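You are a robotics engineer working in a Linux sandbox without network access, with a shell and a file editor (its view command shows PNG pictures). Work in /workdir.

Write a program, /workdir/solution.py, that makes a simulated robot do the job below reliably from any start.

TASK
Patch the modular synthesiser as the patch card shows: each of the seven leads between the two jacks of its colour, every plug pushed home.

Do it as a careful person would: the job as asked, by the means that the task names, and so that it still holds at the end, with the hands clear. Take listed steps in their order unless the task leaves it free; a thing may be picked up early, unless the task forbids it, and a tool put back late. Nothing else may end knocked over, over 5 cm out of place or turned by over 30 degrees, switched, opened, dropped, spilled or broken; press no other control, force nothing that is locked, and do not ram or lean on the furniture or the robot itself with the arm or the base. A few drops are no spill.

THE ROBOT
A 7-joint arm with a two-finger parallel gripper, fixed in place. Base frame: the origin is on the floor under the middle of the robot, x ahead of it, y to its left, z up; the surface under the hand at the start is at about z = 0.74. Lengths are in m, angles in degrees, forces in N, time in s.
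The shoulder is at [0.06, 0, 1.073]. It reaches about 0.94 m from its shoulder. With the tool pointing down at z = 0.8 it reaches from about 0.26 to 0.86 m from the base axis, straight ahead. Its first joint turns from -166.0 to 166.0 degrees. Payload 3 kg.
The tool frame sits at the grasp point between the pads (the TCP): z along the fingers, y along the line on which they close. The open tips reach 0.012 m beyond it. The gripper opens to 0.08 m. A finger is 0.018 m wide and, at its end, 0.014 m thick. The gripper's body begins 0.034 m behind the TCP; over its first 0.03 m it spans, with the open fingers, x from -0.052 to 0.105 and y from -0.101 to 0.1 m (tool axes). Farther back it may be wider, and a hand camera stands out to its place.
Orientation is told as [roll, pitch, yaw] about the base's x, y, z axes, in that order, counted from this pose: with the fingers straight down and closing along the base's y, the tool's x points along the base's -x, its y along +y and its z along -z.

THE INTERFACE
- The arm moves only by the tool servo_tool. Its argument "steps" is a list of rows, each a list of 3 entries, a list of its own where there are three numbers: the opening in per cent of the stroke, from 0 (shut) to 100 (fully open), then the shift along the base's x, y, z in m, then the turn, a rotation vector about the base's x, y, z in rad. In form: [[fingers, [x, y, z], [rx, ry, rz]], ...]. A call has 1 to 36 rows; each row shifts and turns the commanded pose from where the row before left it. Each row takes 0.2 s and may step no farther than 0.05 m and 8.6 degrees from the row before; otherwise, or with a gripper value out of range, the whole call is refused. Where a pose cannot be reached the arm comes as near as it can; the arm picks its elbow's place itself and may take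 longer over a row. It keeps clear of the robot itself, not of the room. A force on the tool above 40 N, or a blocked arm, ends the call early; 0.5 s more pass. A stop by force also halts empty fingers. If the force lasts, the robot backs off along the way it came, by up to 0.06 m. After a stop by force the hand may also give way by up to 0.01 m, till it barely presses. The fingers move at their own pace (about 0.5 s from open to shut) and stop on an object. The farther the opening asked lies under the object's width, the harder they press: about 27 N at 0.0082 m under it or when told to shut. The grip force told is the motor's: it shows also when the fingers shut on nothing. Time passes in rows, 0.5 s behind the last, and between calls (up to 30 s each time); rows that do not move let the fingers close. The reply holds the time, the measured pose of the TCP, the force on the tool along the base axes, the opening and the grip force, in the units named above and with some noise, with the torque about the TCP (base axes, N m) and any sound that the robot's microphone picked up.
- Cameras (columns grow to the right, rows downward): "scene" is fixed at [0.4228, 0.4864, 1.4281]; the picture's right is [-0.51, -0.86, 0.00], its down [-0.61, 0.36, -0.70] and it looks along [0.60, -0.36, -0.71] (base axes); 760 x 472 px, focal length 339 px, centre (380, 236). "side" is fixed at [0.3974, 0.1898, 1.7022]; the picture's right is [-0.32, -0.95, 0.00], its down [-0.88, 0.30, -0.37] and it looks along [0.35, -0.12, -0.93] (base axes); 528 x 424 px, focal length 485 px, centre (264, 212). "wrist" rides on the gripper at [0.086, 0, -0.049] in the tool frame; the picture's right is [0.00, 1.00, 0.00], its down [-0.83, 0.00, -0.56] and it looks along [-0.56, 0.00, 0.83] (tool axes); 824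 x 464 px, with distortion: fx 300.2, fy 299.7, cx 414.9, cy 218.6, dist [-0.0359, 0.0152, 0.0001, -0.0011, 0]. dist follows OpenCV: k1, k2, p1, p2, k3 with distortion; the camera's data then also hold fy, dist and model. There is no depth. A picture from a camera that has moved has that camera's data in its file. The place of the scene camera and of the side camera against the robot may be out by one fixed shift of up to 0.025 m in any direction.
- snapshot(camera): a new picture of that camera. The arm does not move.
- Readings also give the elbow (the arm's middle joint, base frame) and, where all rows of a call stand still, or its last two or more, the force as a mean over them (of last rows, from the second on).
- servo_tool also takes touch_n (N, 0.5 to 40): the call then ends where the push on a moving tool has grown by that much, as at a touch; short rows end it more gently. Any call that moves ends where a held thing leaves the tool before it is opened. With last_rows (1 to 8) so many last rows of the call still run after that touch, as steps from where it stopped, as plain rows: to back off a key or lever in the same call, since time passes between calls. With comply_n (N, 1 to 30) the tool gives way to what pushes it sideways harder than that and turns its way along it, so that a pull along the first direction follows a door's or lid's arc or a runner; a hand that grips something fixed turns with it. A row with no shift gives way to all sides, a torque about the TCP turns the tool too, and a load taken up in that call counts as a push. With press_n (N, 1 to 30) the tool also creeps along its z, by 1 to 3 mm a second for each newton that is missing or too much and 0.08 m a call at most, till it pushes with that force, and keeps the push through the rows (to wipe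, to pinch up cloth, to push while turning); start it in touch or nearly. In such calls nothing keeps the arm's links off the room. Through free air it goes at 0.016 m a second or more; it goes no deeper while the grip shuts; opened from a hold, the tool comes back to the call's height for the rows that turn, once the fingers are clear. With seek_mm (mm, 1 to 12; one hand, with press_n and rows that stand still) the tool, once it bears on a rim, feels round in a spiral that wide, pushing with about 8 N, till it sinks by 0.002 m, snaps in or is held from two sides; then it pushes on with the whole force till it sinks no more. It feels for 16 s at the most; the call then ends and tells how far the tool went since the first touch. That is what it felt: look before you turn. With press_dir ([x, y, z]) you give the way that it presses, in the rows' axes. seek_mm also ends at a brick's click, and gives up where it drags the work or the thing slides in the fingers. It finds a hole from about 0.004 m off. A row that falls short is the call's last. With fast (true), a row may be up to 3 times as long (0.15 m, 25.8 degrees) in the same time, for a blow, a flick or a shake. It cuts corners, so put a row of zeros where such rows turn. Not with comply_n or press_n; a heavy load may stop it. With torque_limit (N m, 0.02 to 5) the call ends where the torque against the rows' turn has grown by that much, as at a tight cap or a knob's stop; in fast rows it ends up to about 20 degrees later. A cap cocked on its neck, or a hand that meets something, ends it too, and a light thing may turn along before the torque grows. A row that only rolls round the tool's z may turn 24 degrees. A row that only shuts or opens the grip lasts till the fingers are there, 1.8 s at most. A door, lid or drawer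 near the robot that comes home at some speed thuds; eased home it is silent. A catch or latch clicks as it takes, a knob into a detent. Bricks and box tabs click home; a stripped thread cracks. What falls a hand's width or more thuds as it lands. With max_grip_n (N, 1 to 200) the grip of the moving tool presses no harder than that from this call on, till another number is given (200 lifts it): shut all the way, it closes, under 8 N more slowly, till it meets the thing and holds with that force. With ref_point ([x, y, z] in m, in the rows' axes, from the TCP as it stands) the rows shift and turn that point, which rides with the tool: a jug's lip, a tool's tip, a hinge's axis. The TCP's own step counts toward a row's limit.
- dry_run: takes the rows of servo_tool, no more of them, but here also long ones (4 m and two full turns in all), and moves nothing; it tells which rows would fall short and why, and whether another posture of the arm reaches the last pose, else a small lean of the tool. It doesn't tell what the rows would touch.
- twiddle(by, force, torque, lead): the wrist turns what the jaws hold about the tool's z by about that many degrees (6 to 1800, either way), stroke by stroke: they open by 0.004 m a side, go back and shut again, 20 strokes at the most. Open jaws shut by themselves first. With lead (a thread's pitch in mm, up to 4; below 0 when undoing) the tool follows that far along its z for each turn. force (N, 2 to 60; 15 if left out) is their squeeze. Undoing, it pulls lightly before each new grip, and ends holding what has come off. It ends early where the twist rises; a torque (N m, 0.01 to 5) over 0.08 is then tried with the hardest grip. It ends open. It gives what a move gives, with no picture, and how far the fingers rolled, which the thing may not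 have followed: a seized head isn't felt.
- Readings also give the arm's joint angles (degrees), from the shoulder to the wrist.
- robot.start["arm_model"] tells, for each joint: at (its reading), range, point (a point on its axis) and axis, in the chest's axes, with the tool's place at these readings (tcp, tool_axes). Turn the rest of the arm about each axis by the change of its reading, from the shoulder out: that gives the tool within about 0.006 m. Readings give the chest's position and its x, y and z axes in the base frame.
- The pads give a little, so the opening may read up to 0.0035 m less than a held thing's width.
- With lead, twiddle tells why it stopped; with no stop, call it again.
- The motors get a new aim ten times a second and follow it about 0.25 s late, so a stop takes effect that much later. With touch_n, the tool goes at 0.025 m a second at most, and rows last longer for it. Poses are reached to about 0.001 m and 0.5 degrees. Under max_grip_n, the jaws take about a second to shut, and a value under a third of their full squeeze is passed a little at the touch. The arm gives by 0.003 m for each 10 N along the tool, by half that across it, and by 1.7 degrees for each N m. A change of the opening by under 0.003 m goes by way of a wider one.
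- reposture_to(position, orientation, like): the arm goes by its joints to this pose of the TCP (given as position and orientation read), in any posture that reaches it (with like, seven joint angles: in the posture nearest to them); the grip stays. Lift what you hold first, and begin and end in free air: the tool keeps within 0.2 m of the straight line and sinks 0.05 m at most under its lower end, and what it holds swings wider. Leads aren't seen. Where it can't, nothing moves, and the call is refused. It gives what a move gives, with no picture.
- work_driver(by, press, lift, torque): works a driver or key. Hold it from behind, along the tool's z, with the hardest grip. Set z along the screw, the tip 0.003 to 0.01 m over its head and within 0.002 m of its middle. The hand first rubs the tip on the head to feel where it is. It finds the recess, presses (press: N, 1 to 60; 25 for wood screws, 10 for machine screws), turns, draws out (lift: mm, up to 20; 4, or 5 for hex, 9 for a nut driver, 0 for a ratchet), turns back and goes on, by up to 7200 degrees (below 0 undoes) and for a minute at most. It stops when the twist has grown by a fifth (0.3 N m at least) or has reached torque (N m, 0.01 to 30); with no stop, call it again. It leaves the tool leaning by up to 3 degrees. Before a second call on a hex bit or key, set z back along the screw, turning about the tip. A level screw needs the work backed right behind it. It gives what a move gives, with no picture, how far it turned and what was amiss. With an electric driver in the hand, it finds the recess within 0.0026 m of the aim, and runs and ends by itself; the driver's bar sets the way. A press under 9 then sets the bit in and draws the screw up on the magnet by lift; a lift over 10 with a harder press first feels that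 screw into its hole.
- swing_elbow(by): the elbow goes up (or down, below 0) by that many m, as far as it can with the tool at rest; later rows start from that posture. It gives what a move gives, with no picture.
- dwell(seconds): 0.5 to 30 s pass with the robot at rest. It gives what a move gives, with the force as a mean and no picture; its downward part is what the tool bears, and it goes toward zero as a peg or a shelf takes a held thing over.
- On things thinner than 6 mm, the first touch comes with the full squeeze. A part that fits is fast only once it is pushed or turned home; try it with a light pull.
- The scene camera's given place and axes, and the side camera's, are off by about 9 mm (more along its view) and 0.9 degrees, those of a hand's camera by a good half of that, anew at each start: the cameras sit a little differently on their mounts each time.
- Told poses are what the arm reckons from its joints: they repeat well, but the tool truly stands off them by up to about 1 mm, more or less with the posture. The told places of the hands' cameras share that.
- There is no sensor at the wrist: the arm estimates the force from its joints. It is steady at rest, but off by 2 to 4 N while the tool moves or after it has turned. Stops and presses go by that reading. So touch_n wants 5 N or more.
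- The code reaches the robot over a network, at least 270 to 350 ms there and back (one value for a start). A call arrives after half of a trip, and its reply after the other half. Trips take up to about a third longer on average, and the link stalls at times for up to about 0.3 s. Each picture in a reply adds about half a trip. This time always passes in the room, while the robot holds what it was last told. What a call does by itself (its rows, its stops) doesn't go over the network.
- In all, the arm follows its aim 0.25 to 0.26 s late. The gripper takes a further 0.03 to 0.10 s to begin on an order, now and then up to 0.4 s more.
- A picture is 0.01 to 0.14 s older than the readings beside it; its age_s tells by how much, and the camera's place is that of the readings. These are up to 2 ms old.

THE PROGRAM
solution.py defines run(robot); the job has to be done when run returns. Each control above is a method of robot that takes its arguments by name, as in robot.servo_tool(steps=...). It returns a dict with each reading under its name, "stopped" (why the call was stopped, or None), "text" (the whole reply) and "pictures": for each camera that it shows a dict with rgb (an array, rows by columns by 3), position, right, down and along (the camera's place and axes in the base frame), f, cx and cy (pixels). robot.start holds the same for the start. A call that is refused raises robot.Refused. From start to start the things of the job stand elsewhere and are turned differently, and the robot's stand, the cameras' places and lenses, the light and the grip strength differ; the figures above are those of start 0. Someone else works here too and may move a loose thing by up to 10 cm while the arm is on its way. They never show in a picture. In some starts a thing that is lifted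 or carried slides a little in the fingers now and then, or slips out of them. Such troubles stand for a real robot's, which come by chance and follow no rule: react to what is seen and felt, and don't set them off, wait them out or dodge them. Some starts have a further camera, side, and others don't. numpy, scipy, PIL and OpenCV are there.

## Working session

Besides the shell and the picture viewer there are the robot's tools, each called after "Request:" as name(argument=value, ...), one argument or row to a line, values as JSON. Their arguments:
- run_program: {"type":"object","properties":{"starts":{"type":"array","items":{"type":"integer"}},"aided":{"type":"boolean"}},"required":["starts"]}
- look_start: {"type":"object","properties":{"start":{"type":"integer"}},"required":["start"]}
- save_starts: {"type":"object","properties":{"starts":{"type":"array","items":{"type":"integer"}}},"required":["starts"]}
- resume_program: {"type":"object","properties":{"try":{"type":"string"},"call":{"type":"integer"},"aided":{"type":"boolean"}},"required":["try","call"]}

Start 0 reads:
t: 0.0
position: [0.5309, -0.1513, 1.0868]
orientation: [0.0, -0.1, 0.1]
contact_force: [0.0, 0.0, 0.0]
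ft_torque: [0.0, 0.0, 0.0]
width: 0.08
gripper_force: 0.1
joint angles: [22.7, -12.6, -38.4, 127.2, -8.7, 62.9, -11.1]
elbow: [0.074, -0.05, 1.3952]
chest position: [0.0, 0.0002, 1.0731]
chest axes: [[1.0, 0.0004, 0.0], [-0.0004, 1.0, 0.0], [0.0, 0.0, 1.0]]
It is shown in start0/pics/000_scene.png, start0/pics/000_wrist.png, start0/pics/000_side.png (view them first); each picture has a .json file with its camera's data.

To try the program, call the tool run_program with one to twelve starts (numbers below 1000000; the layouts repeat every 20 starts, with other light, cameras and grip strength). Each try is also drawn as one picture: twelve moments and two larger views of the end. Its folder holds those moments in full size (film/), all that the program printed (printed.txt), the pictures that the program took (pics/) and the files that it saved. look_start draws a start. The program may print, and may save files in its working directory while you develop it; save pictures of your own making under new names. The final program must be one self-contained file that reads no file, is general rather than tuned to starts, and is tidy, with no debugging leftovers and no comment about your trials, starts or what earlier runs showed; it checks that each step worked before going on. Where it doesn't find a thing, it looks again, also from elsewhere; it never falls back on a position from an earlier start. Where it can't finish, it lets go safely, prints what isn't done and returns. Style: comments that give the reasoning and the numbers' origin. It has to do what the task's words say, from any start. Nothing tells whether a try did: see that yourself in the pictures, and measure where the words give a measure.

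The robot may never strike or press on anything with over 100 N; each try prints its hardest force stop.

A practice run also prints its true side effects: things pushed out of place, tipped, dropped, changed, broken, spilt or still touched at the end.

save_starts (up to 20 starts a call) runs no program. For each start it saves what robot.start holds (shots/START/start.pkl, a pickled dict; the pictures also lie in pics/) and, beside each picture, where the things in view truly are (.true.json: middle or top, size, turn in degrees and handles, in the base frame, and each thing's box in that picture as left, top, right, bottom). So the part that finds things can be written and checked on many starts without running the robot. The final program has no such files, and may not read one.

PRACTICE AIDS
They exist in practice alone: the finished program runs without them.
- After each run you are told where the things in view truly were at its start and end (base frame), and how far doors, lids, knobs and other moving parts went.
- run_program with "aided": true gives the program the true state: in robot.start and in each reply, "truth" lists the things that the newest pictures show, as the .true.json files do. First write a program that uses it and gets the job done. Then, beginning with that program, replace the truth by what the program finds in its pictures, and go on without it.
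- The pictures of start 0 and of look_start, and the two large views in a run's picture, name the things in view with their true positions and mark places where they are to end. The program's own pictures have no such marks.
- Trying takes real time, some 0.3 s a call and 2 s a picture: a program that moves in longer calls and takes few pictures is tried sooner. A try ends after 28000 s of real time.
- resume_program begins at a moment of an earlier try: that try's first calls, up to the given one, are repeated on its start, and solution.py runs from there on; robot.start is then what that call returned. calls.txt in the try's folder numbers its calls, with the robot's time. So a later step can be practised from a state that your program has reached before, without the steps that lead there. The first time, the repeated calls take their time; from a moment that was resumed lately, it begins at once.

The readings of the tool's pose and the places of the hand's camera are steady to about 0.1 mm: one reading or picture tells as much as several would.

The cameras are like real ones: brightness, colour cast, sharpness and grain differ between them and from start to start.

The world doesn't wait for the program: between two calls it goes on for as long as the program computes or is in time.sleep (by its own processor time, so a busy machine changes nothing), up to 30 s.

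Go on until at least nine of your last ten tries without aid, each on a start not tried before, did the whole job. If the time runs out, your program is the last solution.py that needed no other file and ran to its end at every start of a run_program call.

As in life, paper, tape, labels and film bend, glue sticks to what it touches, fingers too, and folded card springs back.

```bash
cd /workdir; ls -laR . | head -50; cat start0/pics/*.json; nproc; free -g; python3 -c "import cv2, scipy, numpy; print(cv2.__version__, scipy.__version__, numpy.__version__)"; pip list 2>/dev/null
```

```text
.:
total 16
drwxr-xr-x  4 agent agent 4096 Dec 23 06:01 .
drwxr-xr-x 22 root  root  4096 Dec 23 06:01 ..
drwxr-xr-x  2 agent agent 4096 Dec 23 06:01 pics
drwxr-xr-x  3 agent agent 4096 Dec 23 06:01 start0

./pics:
total 8
drwxr-xr-x 2 agent agent 4096 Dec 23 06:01 .
drwxr-xr-x 4 agent agent 4096 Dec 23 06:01 ..

./start0:
total 12
drwxr-xr-x 3 agent agent 4096 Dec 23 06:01 .
drwxr-xr-x 4 agent agent 4096 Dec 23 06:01 ..
drwxr-xr-x 2 agent agent 4096 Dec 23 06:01 pics

./start0/pics:
total 1432
drwxr-xr-x 2 agent agent   4096 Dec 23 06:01 .
drwxr-xr-x 3 agent agent   4096 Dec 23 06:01 ..
-rw-r--r-- 1 agent agent    198 Jan  1  1970 000_scene.json
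-rw-r--r-- 1 agent agent 524971 Jan  1  1970 000_scene.png
-rw-r--r-- 1 agent agent    198 Jan  1  1970 000_side.json
-rw-r--r-- 1 agent agent 395448 Jan  1  1970 000_side.png
-rw-r--r-- 1 agent agent    275 Jan  1  1970 000_wrist.json
-rw-r--r-- 1 agent agent 518548 Jan  1  1970 000_wrist.png
{"position": [0.4228, 0.4864, 1.4281], "right": [-0.5121, -0.8589, 0.0], "down": [-0.6116, 0.3647, -0.7021], "along": [0.603, -0.3595, -0.7121], "f": 339.2, "cx": 380.0, "cy": 236.0, "age_s": 0.055}{"position": [0.3974, 0.1898, 1.7022], "right": [-0.3192, -0.9477, 0.0], "down": [-0.8787, 0.296, -0.3745], "along": [0.3549, -0.1196, -0.9272], "f": 485.0, "cx": 264.0, "cy": 212.0, "age_s": 0.055}{"position": [0.4449, -0.1506, 1.1366], "right": [-0.0027, 1.0, 0.0009], "down": [0.8268, 0.0017, 0.5625], "along": [0.5625, 0.0023, -0.8268], "f": 300.2, "cx": 414.9, "cy": 218.6, "fy": 299.7, "dist": [-0.0359, 0.0152, 0.0001, -0.0011, 0], "model": "radial", "age_s": 0.051}2
               total        used        free      shared  buff/cache   available
Mem:               3           0           3           0           0           3
Swap:              0           0           0
4.12.0 1.16.1 2.3.5
```

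View /workdir/start0/pics/000_scene.png

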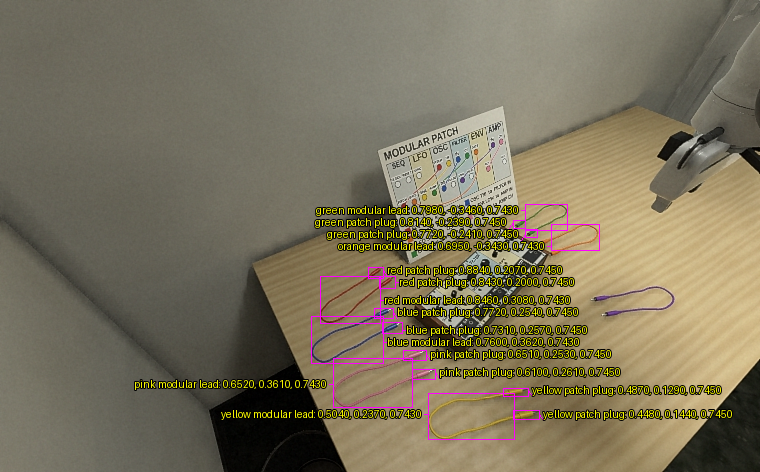

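View /workdir/start0/pics/000_wrist.png

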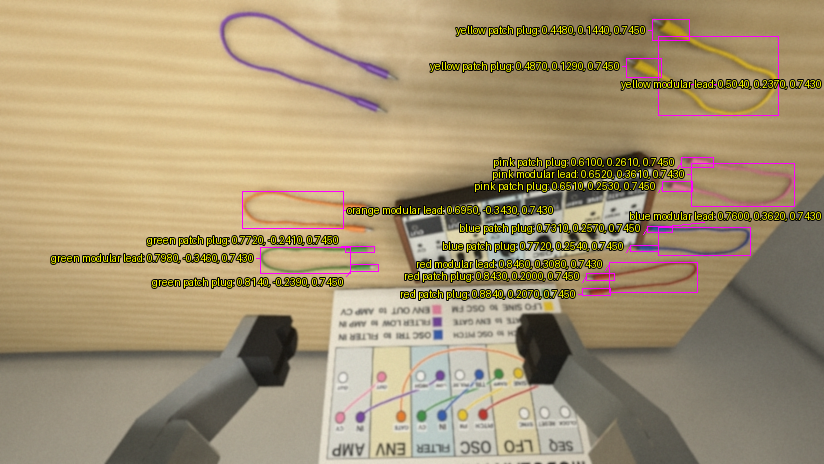

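View /workdir/start0/pics/000_side.png

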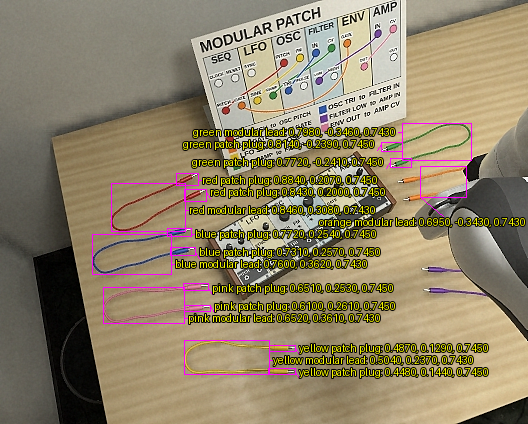

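Request:
save_starts(
  starts=[0,1,2,3,4,5,6,7,8,9,10,11,12,13,14,15,16,17,18,19],
)

```text
shots/0: start.pkl, pics/000_scene.true.json, pics/000_wrist.true.json, pics/000_side.true.json
shots/1: start.pkl, pics/000_scene.true.json, pics/000_wrist.true.json, pics/000_side.true.json
shots/2: start.pkl, pics/000_scene.true.json, pics/000_wrist.true.json, pics/000_side.true.json
shots/3: start.pkl, pics/000_scene.true.json, pics/000_wrist.true.json, pics/000_side.true.json
shots/4: start.pkl, pics/000_scene.true.json, pics/000_wrist.true.json, pics/000_side.true.json
shots/5: start.pkl, pics/000_scene.true.json, pics/000_wrist.true.json, pics/000_side.true.json
shots/6: start.pkl, pics/000_scene.true.json, pics/000_wrist.true.json, pics/000_side.true.json
shots/7: start.pkl, pics/000_scene.true.json, pics/000_wrist.true.json, pics/000_side.true.json
shots/8: start.pkl, pics/000_scene.true.json, pics/000_wrist.true.json, pics/000_side.true.json
shots/9: start.pkl, pics/000_scene.true.json, pics/000_wrist.true.json, pics/000_side.true.json
shots/10: start.pkl, pics/000_scene.true.json, pics/000_wrist.true.json, pics/000_side.true.json
shots/11: start.pkl, pics/000_scene.true.json, pics/000_wrist.true.json, pics/000_side.true.json
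shots/12: start.pkl, pics/000_scene.true.json, pics/000_wrist.true.json, pics/000_side.true.json
shots/13: start.pkl, pics/000_scene.true.json, pics/000_wrist.true.json, pics/000_side.true.json
shots/14: start.pkl, pics/000_scene.true.json, pics/000_wrist.true.json, pics/000_side.true.json
shots/15: start.pkl, pics/000_scene.true.json, pics/000_wrist.true.json, pics/000_side.true.json
shots/16: start.pkl, pics/000_scene.true.json, pics/000_wrist.true.json, pics/000_side.true.json
shots/17: start.pkl, pics/000_scene.true.json, pics/000_wrist.true.json, pics/000_side.true.json
shots/18: start.pkl, pics/000_scene.true.json, pics/000_wrist.true.json, pics/000_side.true.json
shots/19: start.pkl, pics/000_scene.true.json, pics/000_wrist.true.json, pics/000_side.true.json
```

```bash
cd /workdir; ls -R shots/0; cat shots/0/pics/000_side.true.json; echo; python3 -c "
import pickle
s=pickle.load(open('shots/0/start.pkl','rb'))
for k,v in s.items():
    if k=='pictures':
        for c,p in v.items(): print(c,{a:(b if a!='rgb' else b.shape) for a,b in p.items()})
    else: print(k,v)
"
```

```text
shots/0:
pics
start.pkl

shots/0/pics:
000_scene.json
000_scene.png
000_scene.true.json
000_side.json
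000_side.png
000_side.true.json
000_wrist.json
000_wrist.png
000_wrist.true.json
{"time_s": 0.0, "things": [{"name": "red modular lead", "centre": [0.846, 0.308, 0.743], "corners": [[0.819, 0.374, 0.742], [0.839, 0.222, 0.745], [0.88, 0.229, 0.745], [0.851, 0.377, 0.742]], "top_z": 0.745, "box": [111, 183, 185, 231]}, {"name": "red patch plug", "centre": [0.843, 0.2, 0.745], "size": [0.01, 0.01, 0.05], "yaw": 166.0, "tilt": 90, "foot_top_z": [0.74, 0.75], "box": [184, 189, 206, 201]}, {"name": "red patch plug", "centre": [0.884, 0.207, 0.745], "size": [0.01, 0.01, 0.05], "yaw": 171.0, "tilt": 90, "foot_top_z": [0.74, 0.75], "box": [176, 173, 198, 185]}, {"name": "blue modular lead", "centre": [0.76, 0.362, 0.743], "corners": [[0.733, 0.28, 0.745], [0.774, 0.277, 0.745], [0.781, 0.427, 0.742], [0.742, 0.425, 0.742]], "top_z": 0.745, "box": [92, 234, 171, 274]}, {"name": "blue patch plug", "centre": [0.731, 0.257, 0.745], "size": [0.01, 0.01, 0.05], "yaw": 5.0, "tilt": 90, "foot_top_z": [0.74, 0.75], "box": [170, 247, 195, 255]}, {"name": "blue patch plug", "centre": [0.772, 0.254, 0.745], "size": [0.01, 0.01, 0.05], "yaw": 155.0, "tilt": 90, "foot_top_z": [0.74, 0.75], "box": [167, 228, 191, 236]}, {"name": "pink modular lead", "centre": [0.652, 0.361, 0.743], "corners": [[0.615, 0.284, 0.745], [0.656, 0.275, 0.745], [0.68, 0.424, 0.742], [0.641, 0.426, 0.742]], "top_z": 0.745, "box": [103, 287, 184, 323]}, {"name": "pink patch plug", "centre": [0.61, 0.261, 0.745], "size": [0.01, 0.01, 0.05], "yaw": -1.0, "tilt": 90, "foot_top_z": [0.74, 0.75], "box": [184, 305, 210, 311]}, {"name": "pink patch plug", "centre": [0.651, 0.253, 0.745], "size": [0.01, 0.01, 0.05], "yaw": 148.0, "tilt": 90, "foot_top_z": [0.74, 0.75], "box": [183, 283, 208, 290]}, {"name": "yellow modular lead",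 "centre": [0.504, 0.237, 0.743], "corners": [[0.456, 0.165, 0.745], [0.495, 0.151, 0.745], [0.539, 0.298, 0.742], [0.507, 0.307, 0.742]], "top_z": 0.745, "box": [184, 340, 269, 374]}, {"name": "yellow patch plug", "centre": [0.448, 0.144, 0.745], "size": [0.01, 0.01, 0.05], "yaw": -10.0, "tilt": 90, "foot_top_z": [0.74, 0.75], "box": [268, 368, 295, 374]}, {"name": "yellow patch plug", "centre": [0.487, 0.129, 0.745], "size": [0.01, 0.01, 0.05], "yaw": 45.0, "tilt": 90, "foot_top_z": [0.74, 0.75], "box": [269, 345, 295, 351]}, {"name": "green modular lead", "centre": [0.798, -0.346, 0.743], "corners": [[0.773, -0.264, 0.745], [0.782, -0.412, 0.742], [0.813, -0.416, 0.742], [0.815, -0.262, 0.745]], "top_z": 0.745, "box": [402, 123, 471, 160]}, {"name": "green patch plug", "centre": [0.772, -0.241, 0.745], "size": [0.01, 0.01, 0.05], "yaw": 170.0, "tilt": 90, "foot_top_z": [0.74, 0.75], "box": [390, 158, 411, 167]}, {"name": "green patch plug", "centre": [0.814, -0.239, 0.745], "size": [0.01, 0.01, 0.05], "yaw": 28.0, "tilt": 90, "foot_top_z": [0.74, 0.75], "box": [381, 142, 402, 151]}, {"name": "orange modular lead", "centre": [0.695, -0.343, 0.743], "corners": [[0.675, -0.41, 0.742], [0.707, -0.411, 0.742], [0.726, -0.262, 0.745], [0.684, -0.257, 0.745]], "top_z": 0.745, "box": [420, 166, 466, 197]}]}
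stopped None
text t: 0.0
position: [0.5309, -0.1513, 1.0868]
orientation: [0.0, -0.1, 0.1]
contact_force: [0.0, 0.0, 0.0]
ft_torque: [0.0, 0.0, 0.0]
width: 0.08
gripper_force: 0.1
joint angles: [22.7, -12.6, -38.4, 127.2, -8.7, 62.9, -11.1]
elbow: [0.074, -0.05, 1.3952]
chest position: [0.0, 0.0002, 1.0731]
chest axes: [[1.0, 0.0004, 0.0], [-0.0004, 1.0, 0.0], [0.0, 0.0, 1.0]]
t 0.0
position [0.5309, -0.1513, 1.0868]
orientation [0.0, -0.1, 0.1]
contact_force [0.0, 0.0, 0.0]
ft_torque [0.0, 0.0, 0.0]
width 0.08
gripper_force 0.1
joint angles [22.7, -12.6, -38.4, 127.2, -8.7, 62.9, -11.1]
elbow [0.074, -0.05, 1.3952]
chest position [0.0, 0.0002, 1.0731]
chest axes [[1.0, 0.0004, 0.0], [-0.0004, 1.0, 0.0], [0.0, 0.0, 1.0]]
scene {'position': array([0.4228, 0.4864, 1.4281]), 'right': array([-0.5121, -0.8589,  0.    ]), 'down': array([-0.6116,  0.3647, -0.7021]), 'along': array([ 0.603 , -0.3595, -0.7121]), 'f': 339.2, 'cx': 380.0, 'cy': 236.0, 'age_s': 0.055, 'rgb': (472, 760, 3)}
wrist {'position': array([ 0.4449, -0.1506,  1.1366]), 'right': array([-2.7e-03,  1.0e+00,  9.0e-04]), 'down': array([0.8268, 0.0017, 0.5625]), 'along': array([ 0.5625,  0.0023, -0.8268]), 'f': 300.2, 'cx': 414.9, 'cy': 218.6, 'fy': 299.7, 'dist': array([-0.0359,  0.0152,  0.0001, -0.0011,  0.    ]), 'model': 'radial', 'age_s': 0.051, 'rgb': (464, 824, 3)}
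side {'position': array([0.3974, 0.1898, 1.7022]), 'right': array([-0.3192, -0.9477,  0.    ]), 'down': array([-0.8787,  0.296 , -0.3745]), 'along': array([ 0.3549, -0.1196, -0.9272]), 'f': 485.0, 'cx': 264.0, 'cy': 212.0, 'age_s': 0.055, 'rgb': (424, 528, 3)}
arm_model {'at': [22.68, -12.62, -38.42, 127.23, -8.74, 62.91, -11.14], 'range': [[-164.0, 164.0], [-99.0, 99.0], [-164.0, 164.0], [6.0, 174.0], [-164.0, 164.0], [-33.0, 179.0], [-209.0, 119.0]], 'point': [[0.06, 0.0, 0.0], [0.06, 0.0, 0.0], [-0.0037, -0.0266, 0.3084], [0.0743, -0.0496, 0.3225], [0.444, -0.1346, 0.2207], [0.444, -0.1346, 0.2207], [0.5305, -0.1515, 0.1138]], 'axis': [[0.0, 0.0, 1.0], [-0.3856, 0.9227, 0.0], [-0.2016, -0.0842, 0.9758], [0.2574, 0.9567, 0.1357], [0.8744, -0.1708, -0.4542], [0.1919, 0.9814, 0.0003], [0.0013, 0.0001, -1.0]], 'slides': [False, False, False, False, False, False, False], 'tcp': [0.5306, -0.1515, 0.0138], 'tool_axes': [[-1.0, -0.0014, -0.0013], [-0.0014, 1.0, 0.0001], [0.0013, 0.0001, -1.0]]}
```

```bash
cd /workdir; python3 -c "
import cv2, numpy as np
for cam in ['side','scene']:
  for g in range(2):
    ims=[]
    for i in range(g*10,g*10+10):
        im=cv2.imread(f'shots/{i}/pics/000_{cam}.png')
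        im=cv2.resize(im,(500,400) if cam=='side' else (500,320)); cv2.putText(im,str(i),(5,25),0,1,(0,0,255),2)
        ims.append(im)
    while len(ims)<12: ims.append(np.zeros_like(ims[0]))
    cv2.imwrite(f'pics/m_{cam}{g}.png',np.vstack([np.hstack(ims[r*4:r*4+4]) for r in range(3)]))
im=cv2.imread('shots/0/pics/000_side.png'); cv2.imwrite('pics/z.png',cv2.resize(im[0:320,170:430],None,fx=4,fy=4,interpolation=cv2.INTER_CUBIC))
for i in range(20):
  print(i,[cv2.imread(f'shots/{i}/pics/000_{cam}.png').shape for cam in ['side','scene','wrist']])
"; cat shots/*/pics/000_wrist.json | sed 's/}/}\n/g'
```

```text
0 [(424, 528, 3), (472, 760, 3), (464, 824, 3)]
1 [(424, 528, 3), (472, 760, 3), (464, 824, 3)]
2 [(424, 528, 3), (472, 760, 3), (464, 824, 3)]
3 [(424, 528, 3), (472, 760, 3), (464, 824, 3)]
4 [(424, 528, 3), (472, 760, 3), (464, 824, 3)]
5 [(424, 528, 3), (472, 760, 3), (464, 824, 3)]
6 [(424, 528, 3), (472, 760, 3), (464, 824, 3)]
7 [(424, 528, 3), (472, 760, 3), (464, 824, 3)]
8 [(424, 528, 3), (472, 760, 3), (464, 824, 3)]
9 [(424, 528, 3), (472, 760, 3), (464, 824, 3)]
10 [(424, 528, 3), (472, 760, 3), (464, 824, 3)]
11 [(424, 528, 3), (472, 760, 3), (464, 824, 3)]
12 [(424, 528, 3), (472, 760, 3), (464, 824, 3)]
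13 [(424, 528, 3), (472, 760, 3), (464, 824, 3)]
14 [(424, 528, 3), (472, 760, 3), (464, 824, 3)]
15 [(424, 528, 3), (472, 760, 3), (464, 824, 3)]
16 [(424, 528, 3), (472, 760, 3), (464, 824, 3)]
17 [(424, 528, 3), (472, 760, 3), (464, 824, 3)]
18 [(424, 528, 3), (472, 760, 3), (464, 824, 3)]
19 [(424, 528, 3), (472, 760, 3), (464, 824, 3)]
{"position": [0.4449, -0.1506, 1.1366], "right": [-0.0027, 1.0, 0.0009], "down": [0.8268, 0.0017, 0.5625], "along": [0.5625, 0.0023, -0.8268], "f": 300.2, "cx": 414.9, "cy": 218.6, "fy": 299.7, "dist": [-0.0359, 0.0152, 0.0001, -0.0011, 0], "model": "radial", "age_s": 0.051}
{"position": [0.3109, 0.1052, 1.1278], "right": [-0.0001, 1.0, -0.001], "down": [0.8268, 0.0006, 0.5625], "along": [0.5625, -0.0008, -0.8268], "f": 300.2, "cx": 414.9, "cy": 218.6, "fy": 299.7, "dist": [-0.0359, 0.0152, 0.0001, -0.0011, 0], "model": "radial", "age_s": 0.129}
{"position": [0.2682, -0.4197, 1.1205], "right": [0.0006, 1.0, 0.0002], "down": [0.827, -0.0006, 0.5622], "along": [0.5622, -0.0001, -0.827], "f": 300.2, "cx": 414.9, "cy": 218.6, "fy": 299.7, "dist": [-0.0359, 0.0152, 0.0001, -0.0011, 0], "model": "radial", "age_s": 0.081}
{"position": [0.3786, -0.1412, 1.0834], "right": [-0.0015, 1.0, -0.0013], "down": [0.8267, 0.0019, 0.5627], "along": [0.5627, -0.0002, -0.8268], "f": 300.2, "cx": 414.9, "cy": 218.6, "fy": 299.7, "dist": [-0.0359, 0.0152, 0.0001, -0.0011, 0], "model": "radial", "age_s": 0.037}
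{"position": [0.2836, -0.243, 1.1159], "right": [0.0012, 1.0, -0.0002], "down": [0.8265, -0.0009, 0.563], "along": [0.563, -0.0009, -0.8265], "f": 300.2, "cx": 414.9, "cy": 218.6, "fy": 299.7, "dist": [-0.0359, 0.0152, 0.0001, -0.0011, 0], "model": "radial", "age_s": 0.028}
{"position": [0.3757, -0.1256, 1.1513], "right": [-0.0004, 1.0, 0.0012], "down": [0.8268, -0.0004, 0.5625], "along": [0.5625, 0.0012, -0.8268], "f": 300.2, "cx": 414.9, "cy": 218.6, "fy": 299.7, "dist": [-0.0359, 0.0152, 0.0001, -0.0011, 0], "model": "radial", "age_s": 0.052}
{"position": [0.2392, -0.3399, 1.0644], "right": [-0.0028, 1.0, 0.0002], "down": [0.8267, 0.0022, 0.5626], "along": [0.5626, 0.0018, -0.8267], "f": 300.2, "cx": 414.9, "cy": 218.6, "fy": 299.7, "dist": [-0.0359, 0.0152, 0.0001, -0.0011, 0], "model": "radial", "age_s": 0.038}
{"position": [0.3001, -0.1244, 1.0468], "right": [0.0004, 1.0, -0.0022], "down": [0.8267, 0.0009, 0.5627], "along": [0.5627, -0.0021, -0.8267], "f": 300.2, "cx": 414.9, "cy": 218.6, "fy": 299.7, "dist": [-0.0359, 0.0152, 0.0001, -0.0011, 0], "model": "radial", "age_s": 0.118}
{"position": [-0.0758, -0.4017, 1.1226], "right": [0.0062, 1.0, -0.0007], "down": [0.8251, -0.0047, 0.5651], "along": [0.565, -0.004, -0.8251], "f": 300.2, "cx": 414.9, "cy": 218.6, "fy": 299.7, "dist": [-0.0359, 0.0152, 0.0001, -0.0011, 0], "model": "radial", "age_s": 0.05}
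{"position": [0.3099, 0.1061, 1.1365], "right": [-0.002, 1.0, 0.0], "down": [0.8279, 0.0017, 0.5608], "along": [0.5608, 0.0011, -0.8279], "f": 300.2, "cx": 414.9, "cy": 218.6, "fy": 299.7, "dist": [-0.0359, 0.0152, 0.0001, -0.0011, 0], "model": "radial", "age_s": 0.043}
{"position": [0.2753, 0.3391, 1.1454], "right": [-0.0019, 1.0, 0.0008], "down": [0.8272, 0.0011, 0.562], "along": [0.562, 0.0017, -0.8272], "f": 300.2, "cx": 414.9, "cy": 218.6, "fy": 299.7, "dist": [-0.0359, 0.0152, 0.0001, -0.0011, 0], "model": "radial", "age_s": 0.121}
{"position": [0.3046, 0.1256, 1.1382], "right": [0.0016, 1.0, -0.0008], "down": [0.8277, -0.0009, 0.5612], "along": [0.5612, -0.0016, -0.8277], "f": 300.2, "cx": 414.9, "cy": 218.6, "fy": 299.7, "dist": [-0.0359, 0.0152, 0.0001, -0.0011, 0], "model": "radial", "age_s": 0.027}
{"position": [0.2877, -0.1061, 1.1003], "right": [0.0009, 1.0, -0.0005], "down": [0.8268, -0.0005, 0.5624], "along": [0.5624, -0.0008, -0.8268], "f": 300.2, "cx": 414.9, "cy": 218.6, "fy": 299.7, "dist": [-0.0359, 0.0152, 0.0001, -0.0011, 0], "model": "radial", "age_s": 0.132}
{"position": [0.4065, -0.0047, 1.056], "right": [-0.0039, 1.0, -0.0024], "down": [0.8283, 0.0045, 0.5603], "along": [0.5603, 0.0002, -0.8283], "f": 300.2, "cx": 414.9, "cy": 218.6, "fy": 299.7, "dist": [-0.0359, 0.0152, 0.0001, -0.0011, 0], "model": "radial", "age_s": 0.044}
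{"position": [0.2753, -0.3244, 1.1402], "right": [0.0034, 1.0, 0.0014], "down": [0.8254, -0.0036, 0.5646], "along": [0.5646, -0.0008, -0.8254], "f": 300.2, "cx": 414.9, "cy": 218.6, "fy": 299.7, "dist": [-0.0359, 0.0152, 0.0001, -0.0011, 0], "model": "radial", "age_s": 0.029}
{"position": [0.3844, 0.1176, 1.1058], "right": [-0.001, 1.0, -0.0015], "down": [0.8278, 0.0016, 0.5611], "along": [0.5611, -0.0006, -0.8278], "f": 300.2, "cx": 414.9, "cy": 218.6, "fy": 299.7, "dist": [-0.0359, 0.0152, 0.0001, -0.0011, 0], "model": "radial", "age_s": 0.035}
{"position": [0.3648, 0.2491, 1.1329], "right": [0.0002, 1.0, -0.0006], "down": [0.8265, 0.0002, 0.5629], "along": [0.5629, -0.0005, -0.8265], "f": 300.2, "cx": 414.9, "cy": 218.6, "fy": 299.7, "dist": [-0.0359, 0.0152, 0.0001, -0.0011, 0], "model": "radial", "age_s": 0.019}
{"position": [0.3669, -0.1732, 1.0753], "right": [-0.0014, 1.0, -0.0013], "down": [0.8252, 0.0019, 0.5649], "along": [0.5649, -0.0003, -0.8252], "f": 300.2, "cx": 414.9, "cy": 218.6, "fy": 299.7, "dist": [-0.0359, 0.0152, 0.0001, -0.0011, 0], "model": "radial", "age_s": 0.014}
{"position": [0.3869, 0.1067, 1.0989], "right": [0.002, 1.0, -0.0003], "down": [0.8261, -0.0015, 0.5636], "along": [0.5636, -0.0014, -0.8261], "f": 300.2, "cx": 414.9, "cy": 218.6, "fy": 299.7, "dist": [-0.0359, 0.0152, 0.0001, -0.0011, 0], "model": "radial", "age_s": 0.026}
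{"position": [0.3635, -0.0256, 1.0537], "right": [0.0036, 1.0, 0.0006], "down": [0.8278, -0.0033, 0.5609], "along": [0.5609, -0.0016, -0.8279], "f": 300.2, "cx": 414.9, "cy": 218.6, "fy": 299.7, "dist": [-0.0359, 0.0152, 0.0001, -0.0011, 0], "model": "radial", "age_s": 0.044}
```

View /workdir/pics/m_side0.png

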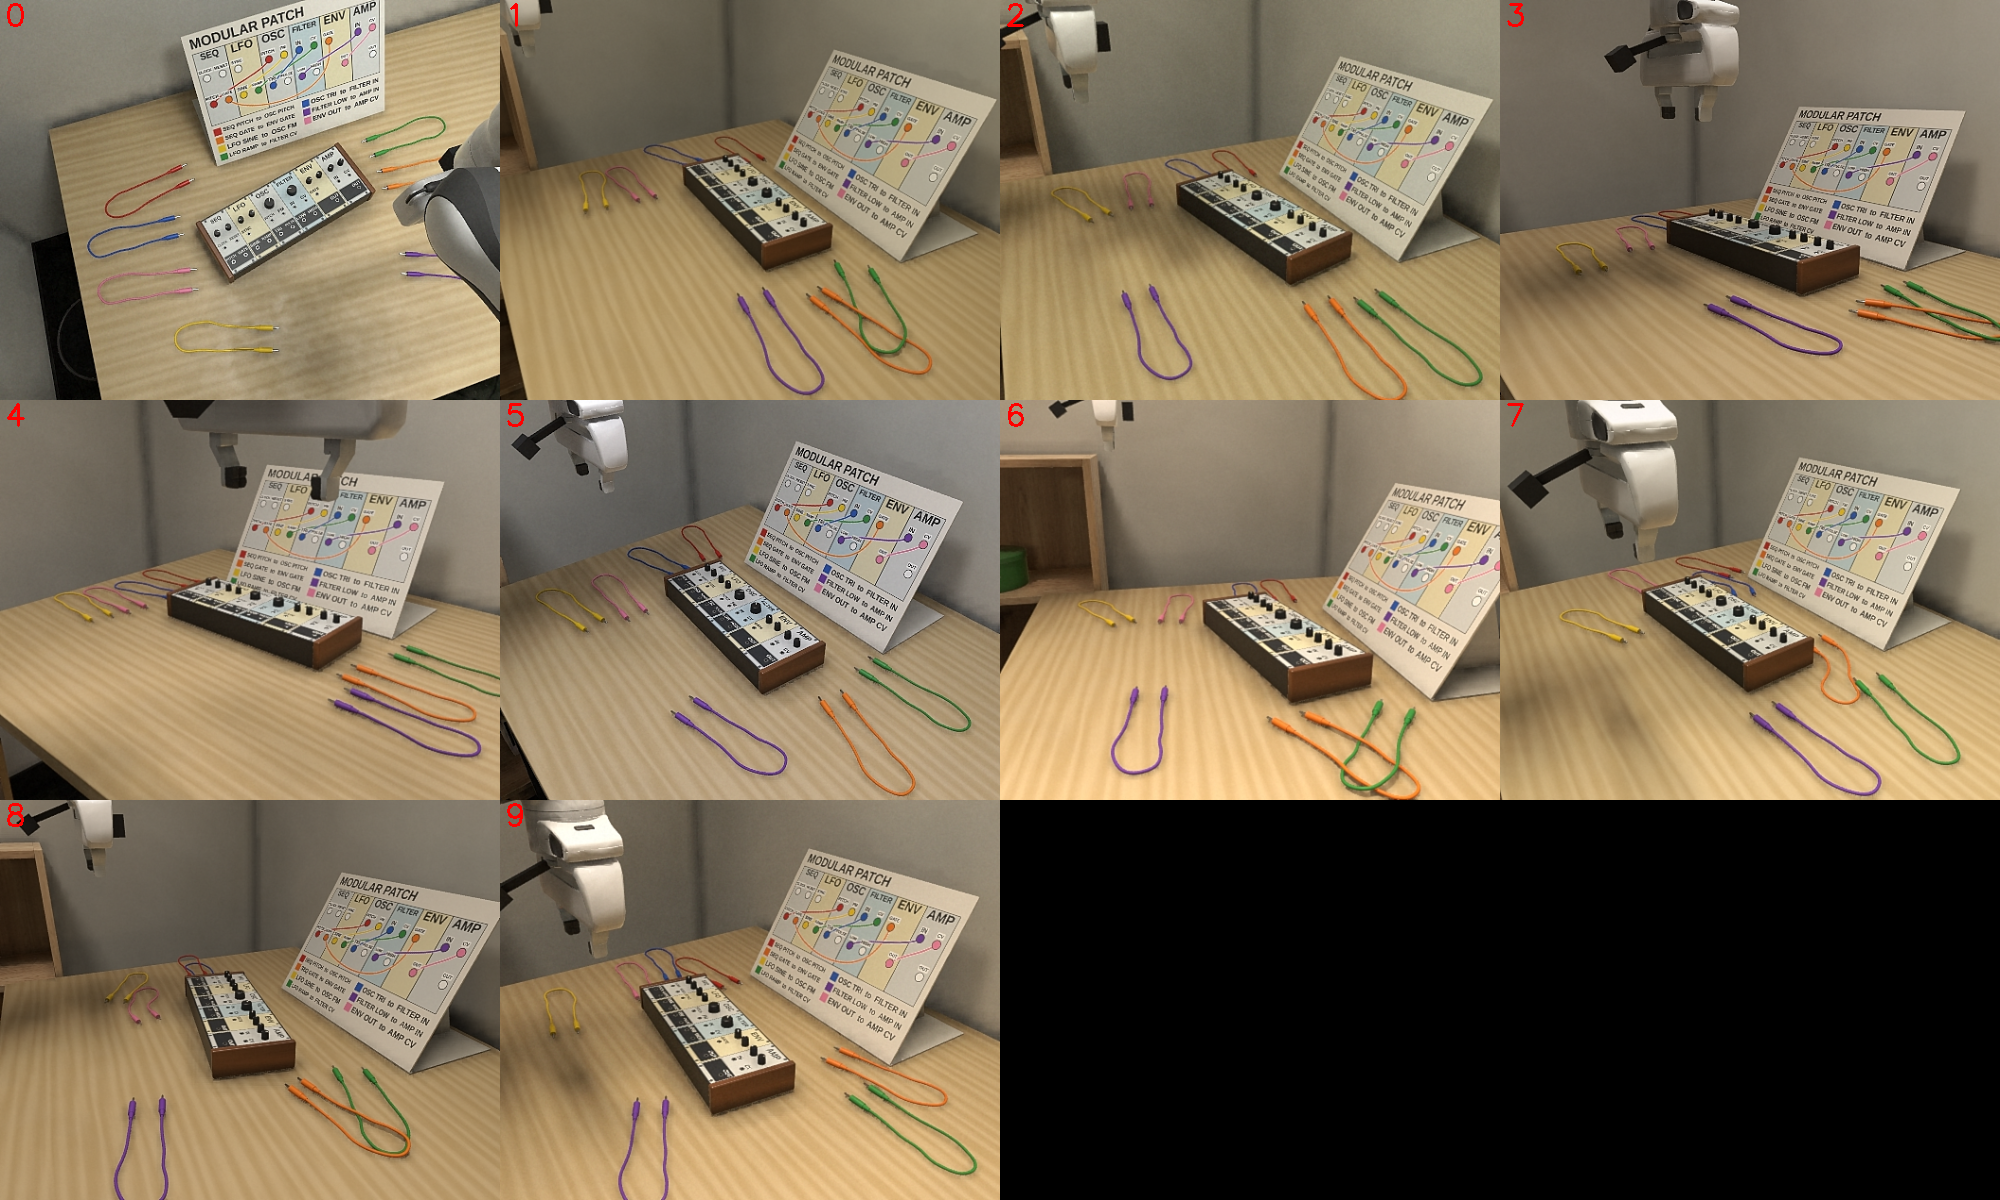

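View /workdir/pics/z.png

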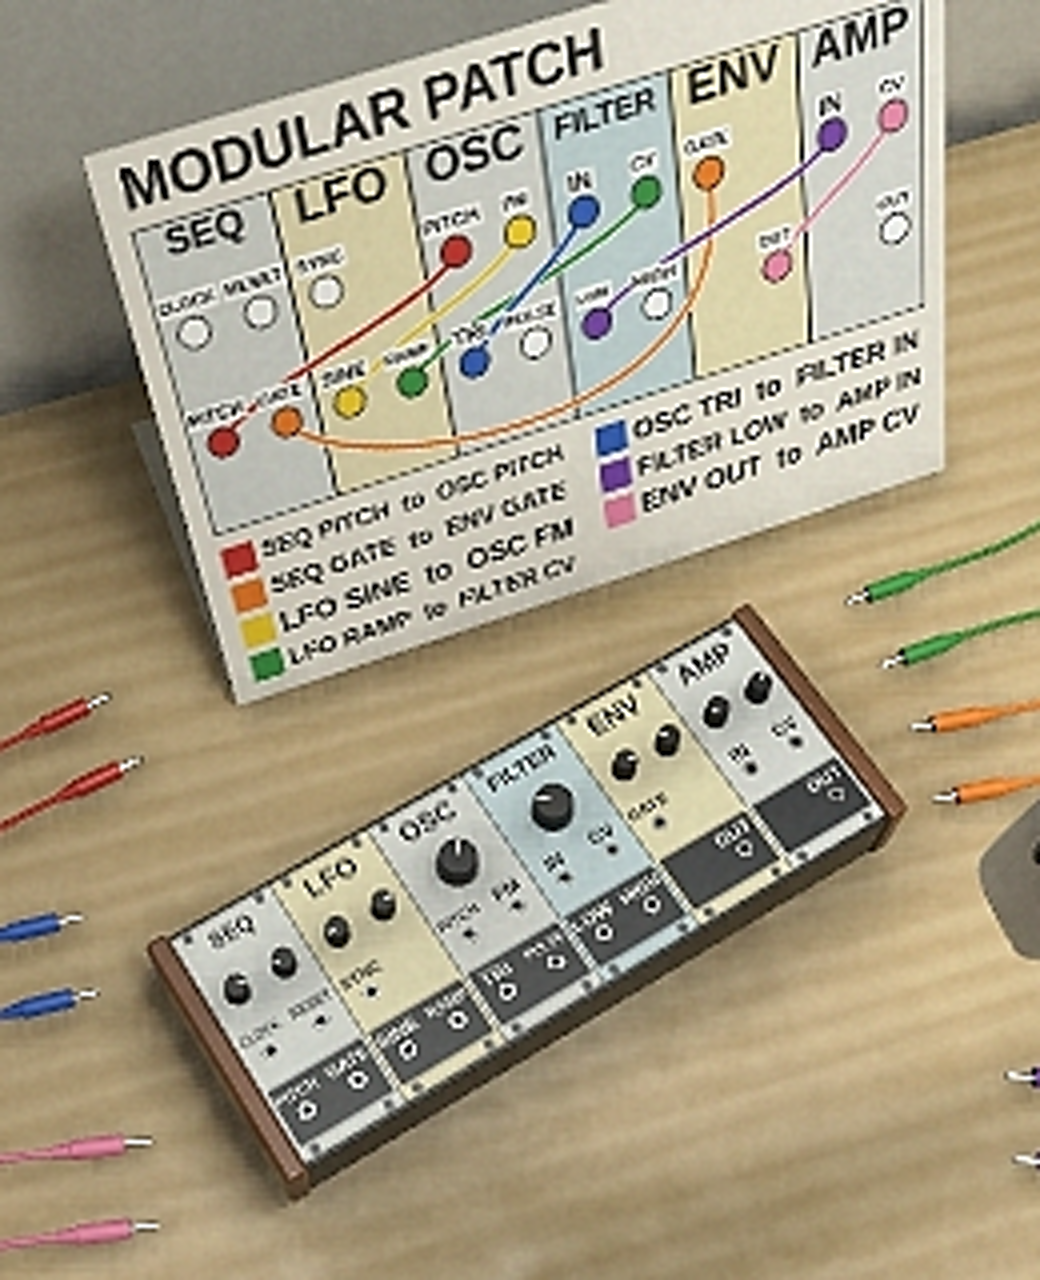

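View /workdir/pics/m_side1.png

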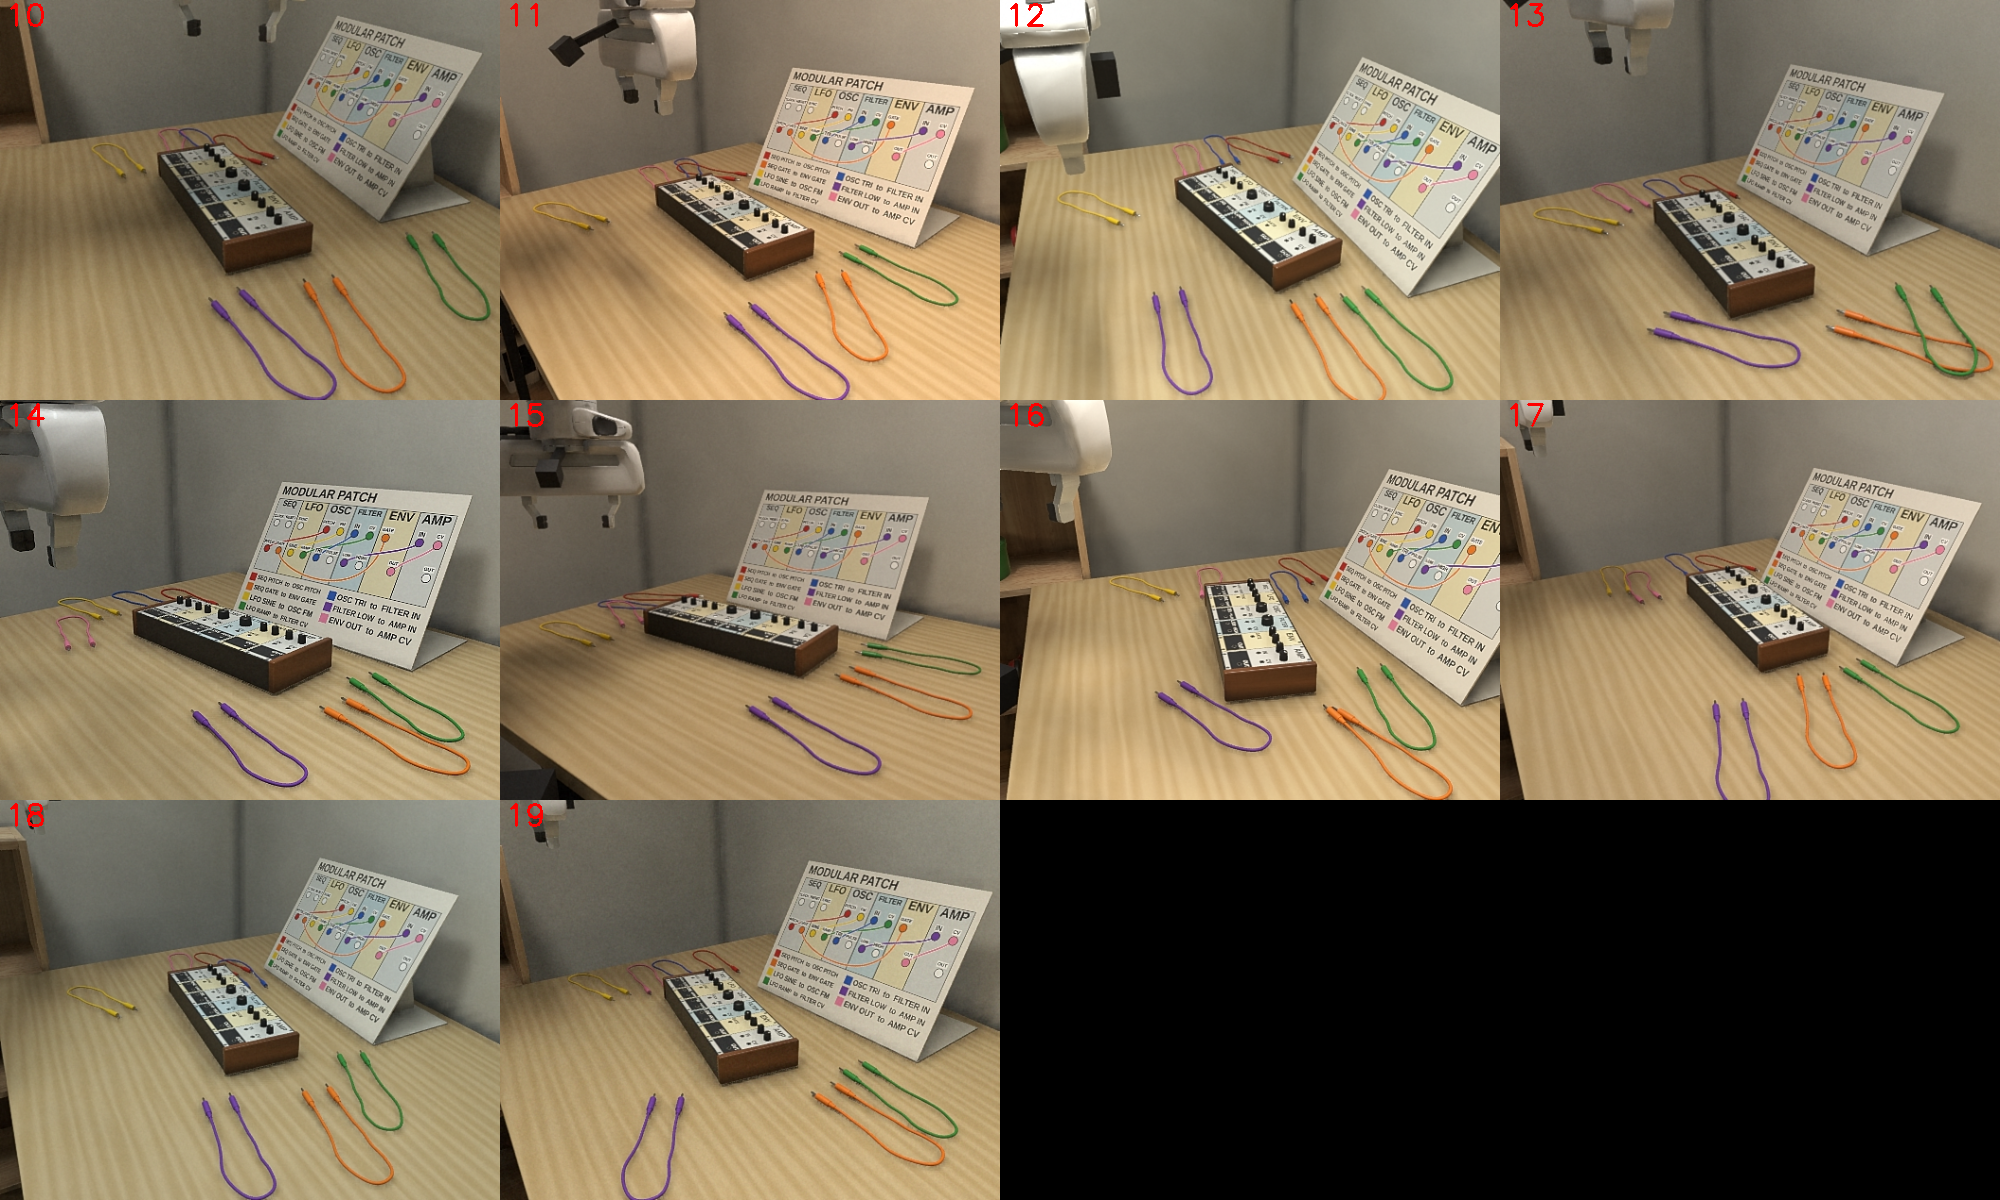

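```bash
cd /workdir; python3 -c "
import json,glob
for i in range(20):
    names={}
    for c in ['scene','side','wrist']:
        for t in json.load(open(f'shots/{i}/pics/000_{c}.true.json'))['things']:
            names[(t['name'],tuple(t.get('centre',t.get('top',[0]))))]=t
    print(i,len(names),sorted(set(k[0] for k in names if 'plug' not in k[0] and 'lead' not in k[0])))
    for k,t in names.items():
        if 'plug' not in k[0] and 'lead' not in k[0]: print('   ',t)
"; for i in 1 2 3; do cat shots/$i/pics/000_scene.json shots/$i/pics/000_side.json; echo; done
```

```text
0 16 []
1 16 []
2 16 []
3 16 []
4 16 []
5 16 []
6 16 []
7 16 []
8 16 []
9 16 []
10 16 []
11 16 []
12 16 []
13 16 []
14 16 []
15 16 []
16 16 []
17 16 []
18 16 []
19 16 []
{"position": [0.0739, -0.4776, 1.4364], "right": [0.684, -0.7294, 0.0], "down": [-0.36, -0.3376, -0.8697], "along": [0.6344, 0.5949, -0.4935], "f": 295.1, "cx": 380.0, "cy": 236.0, "age_s": 0.113}{"position": [0.2986, -0.7906, 1.2562], "right": [0.8618, -0.5073, 0.0], "down": [-0.2428, -0.4124, -0.8781], "along": [0.4454, 0.7567, -0.4785], "f": 513.4, "cx": 264.0, "cy": 212.0, "age_s": 0.135}
{"position": [0.0692, 0.4838, 1.4268], "right": [-0.6451, -0.7641, 0.0], "down": [-0.5708, 0.4819, -0.6648], "along": [0.508, -0.4289, -0.747], "f": 314.4, "cx": 380.0, "cy": 236.0, "age_s": 0.124}{"position": [0.2908, -0.8503, 1.2299], "right": [0.9021, -0.4316, 0.0], "down": [-0.1876, -0.392, -0.9006], "along": [0.3887, 0.8124, -0.4346], "f": 540.7, "cx": 264.0, "cy": 212.0, "age_s": 0.129}
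{"position": [0.4124, 0.4811, 1.4247], "right": [-0.8361, -0.5486, 0.0], "down": [-0.4397, 0.6702, -0.5978], "along": [0.328, -0.4999, -0.8016], "f": 304.8, "cx": 380.0, "cy": 236.0, "age_s": 0.043}{"position": [0.1189, -0.6335, 1.0483], "right": [0.7866, -0.6175, 0.0], "down": [-0.1226, -0.1562, -0.9801], "along": [0.6052, 0.7709, -0.1985], "f": 550.5, "cx": 264.0, "cy": 212.0, "age_s": 0.047}
```

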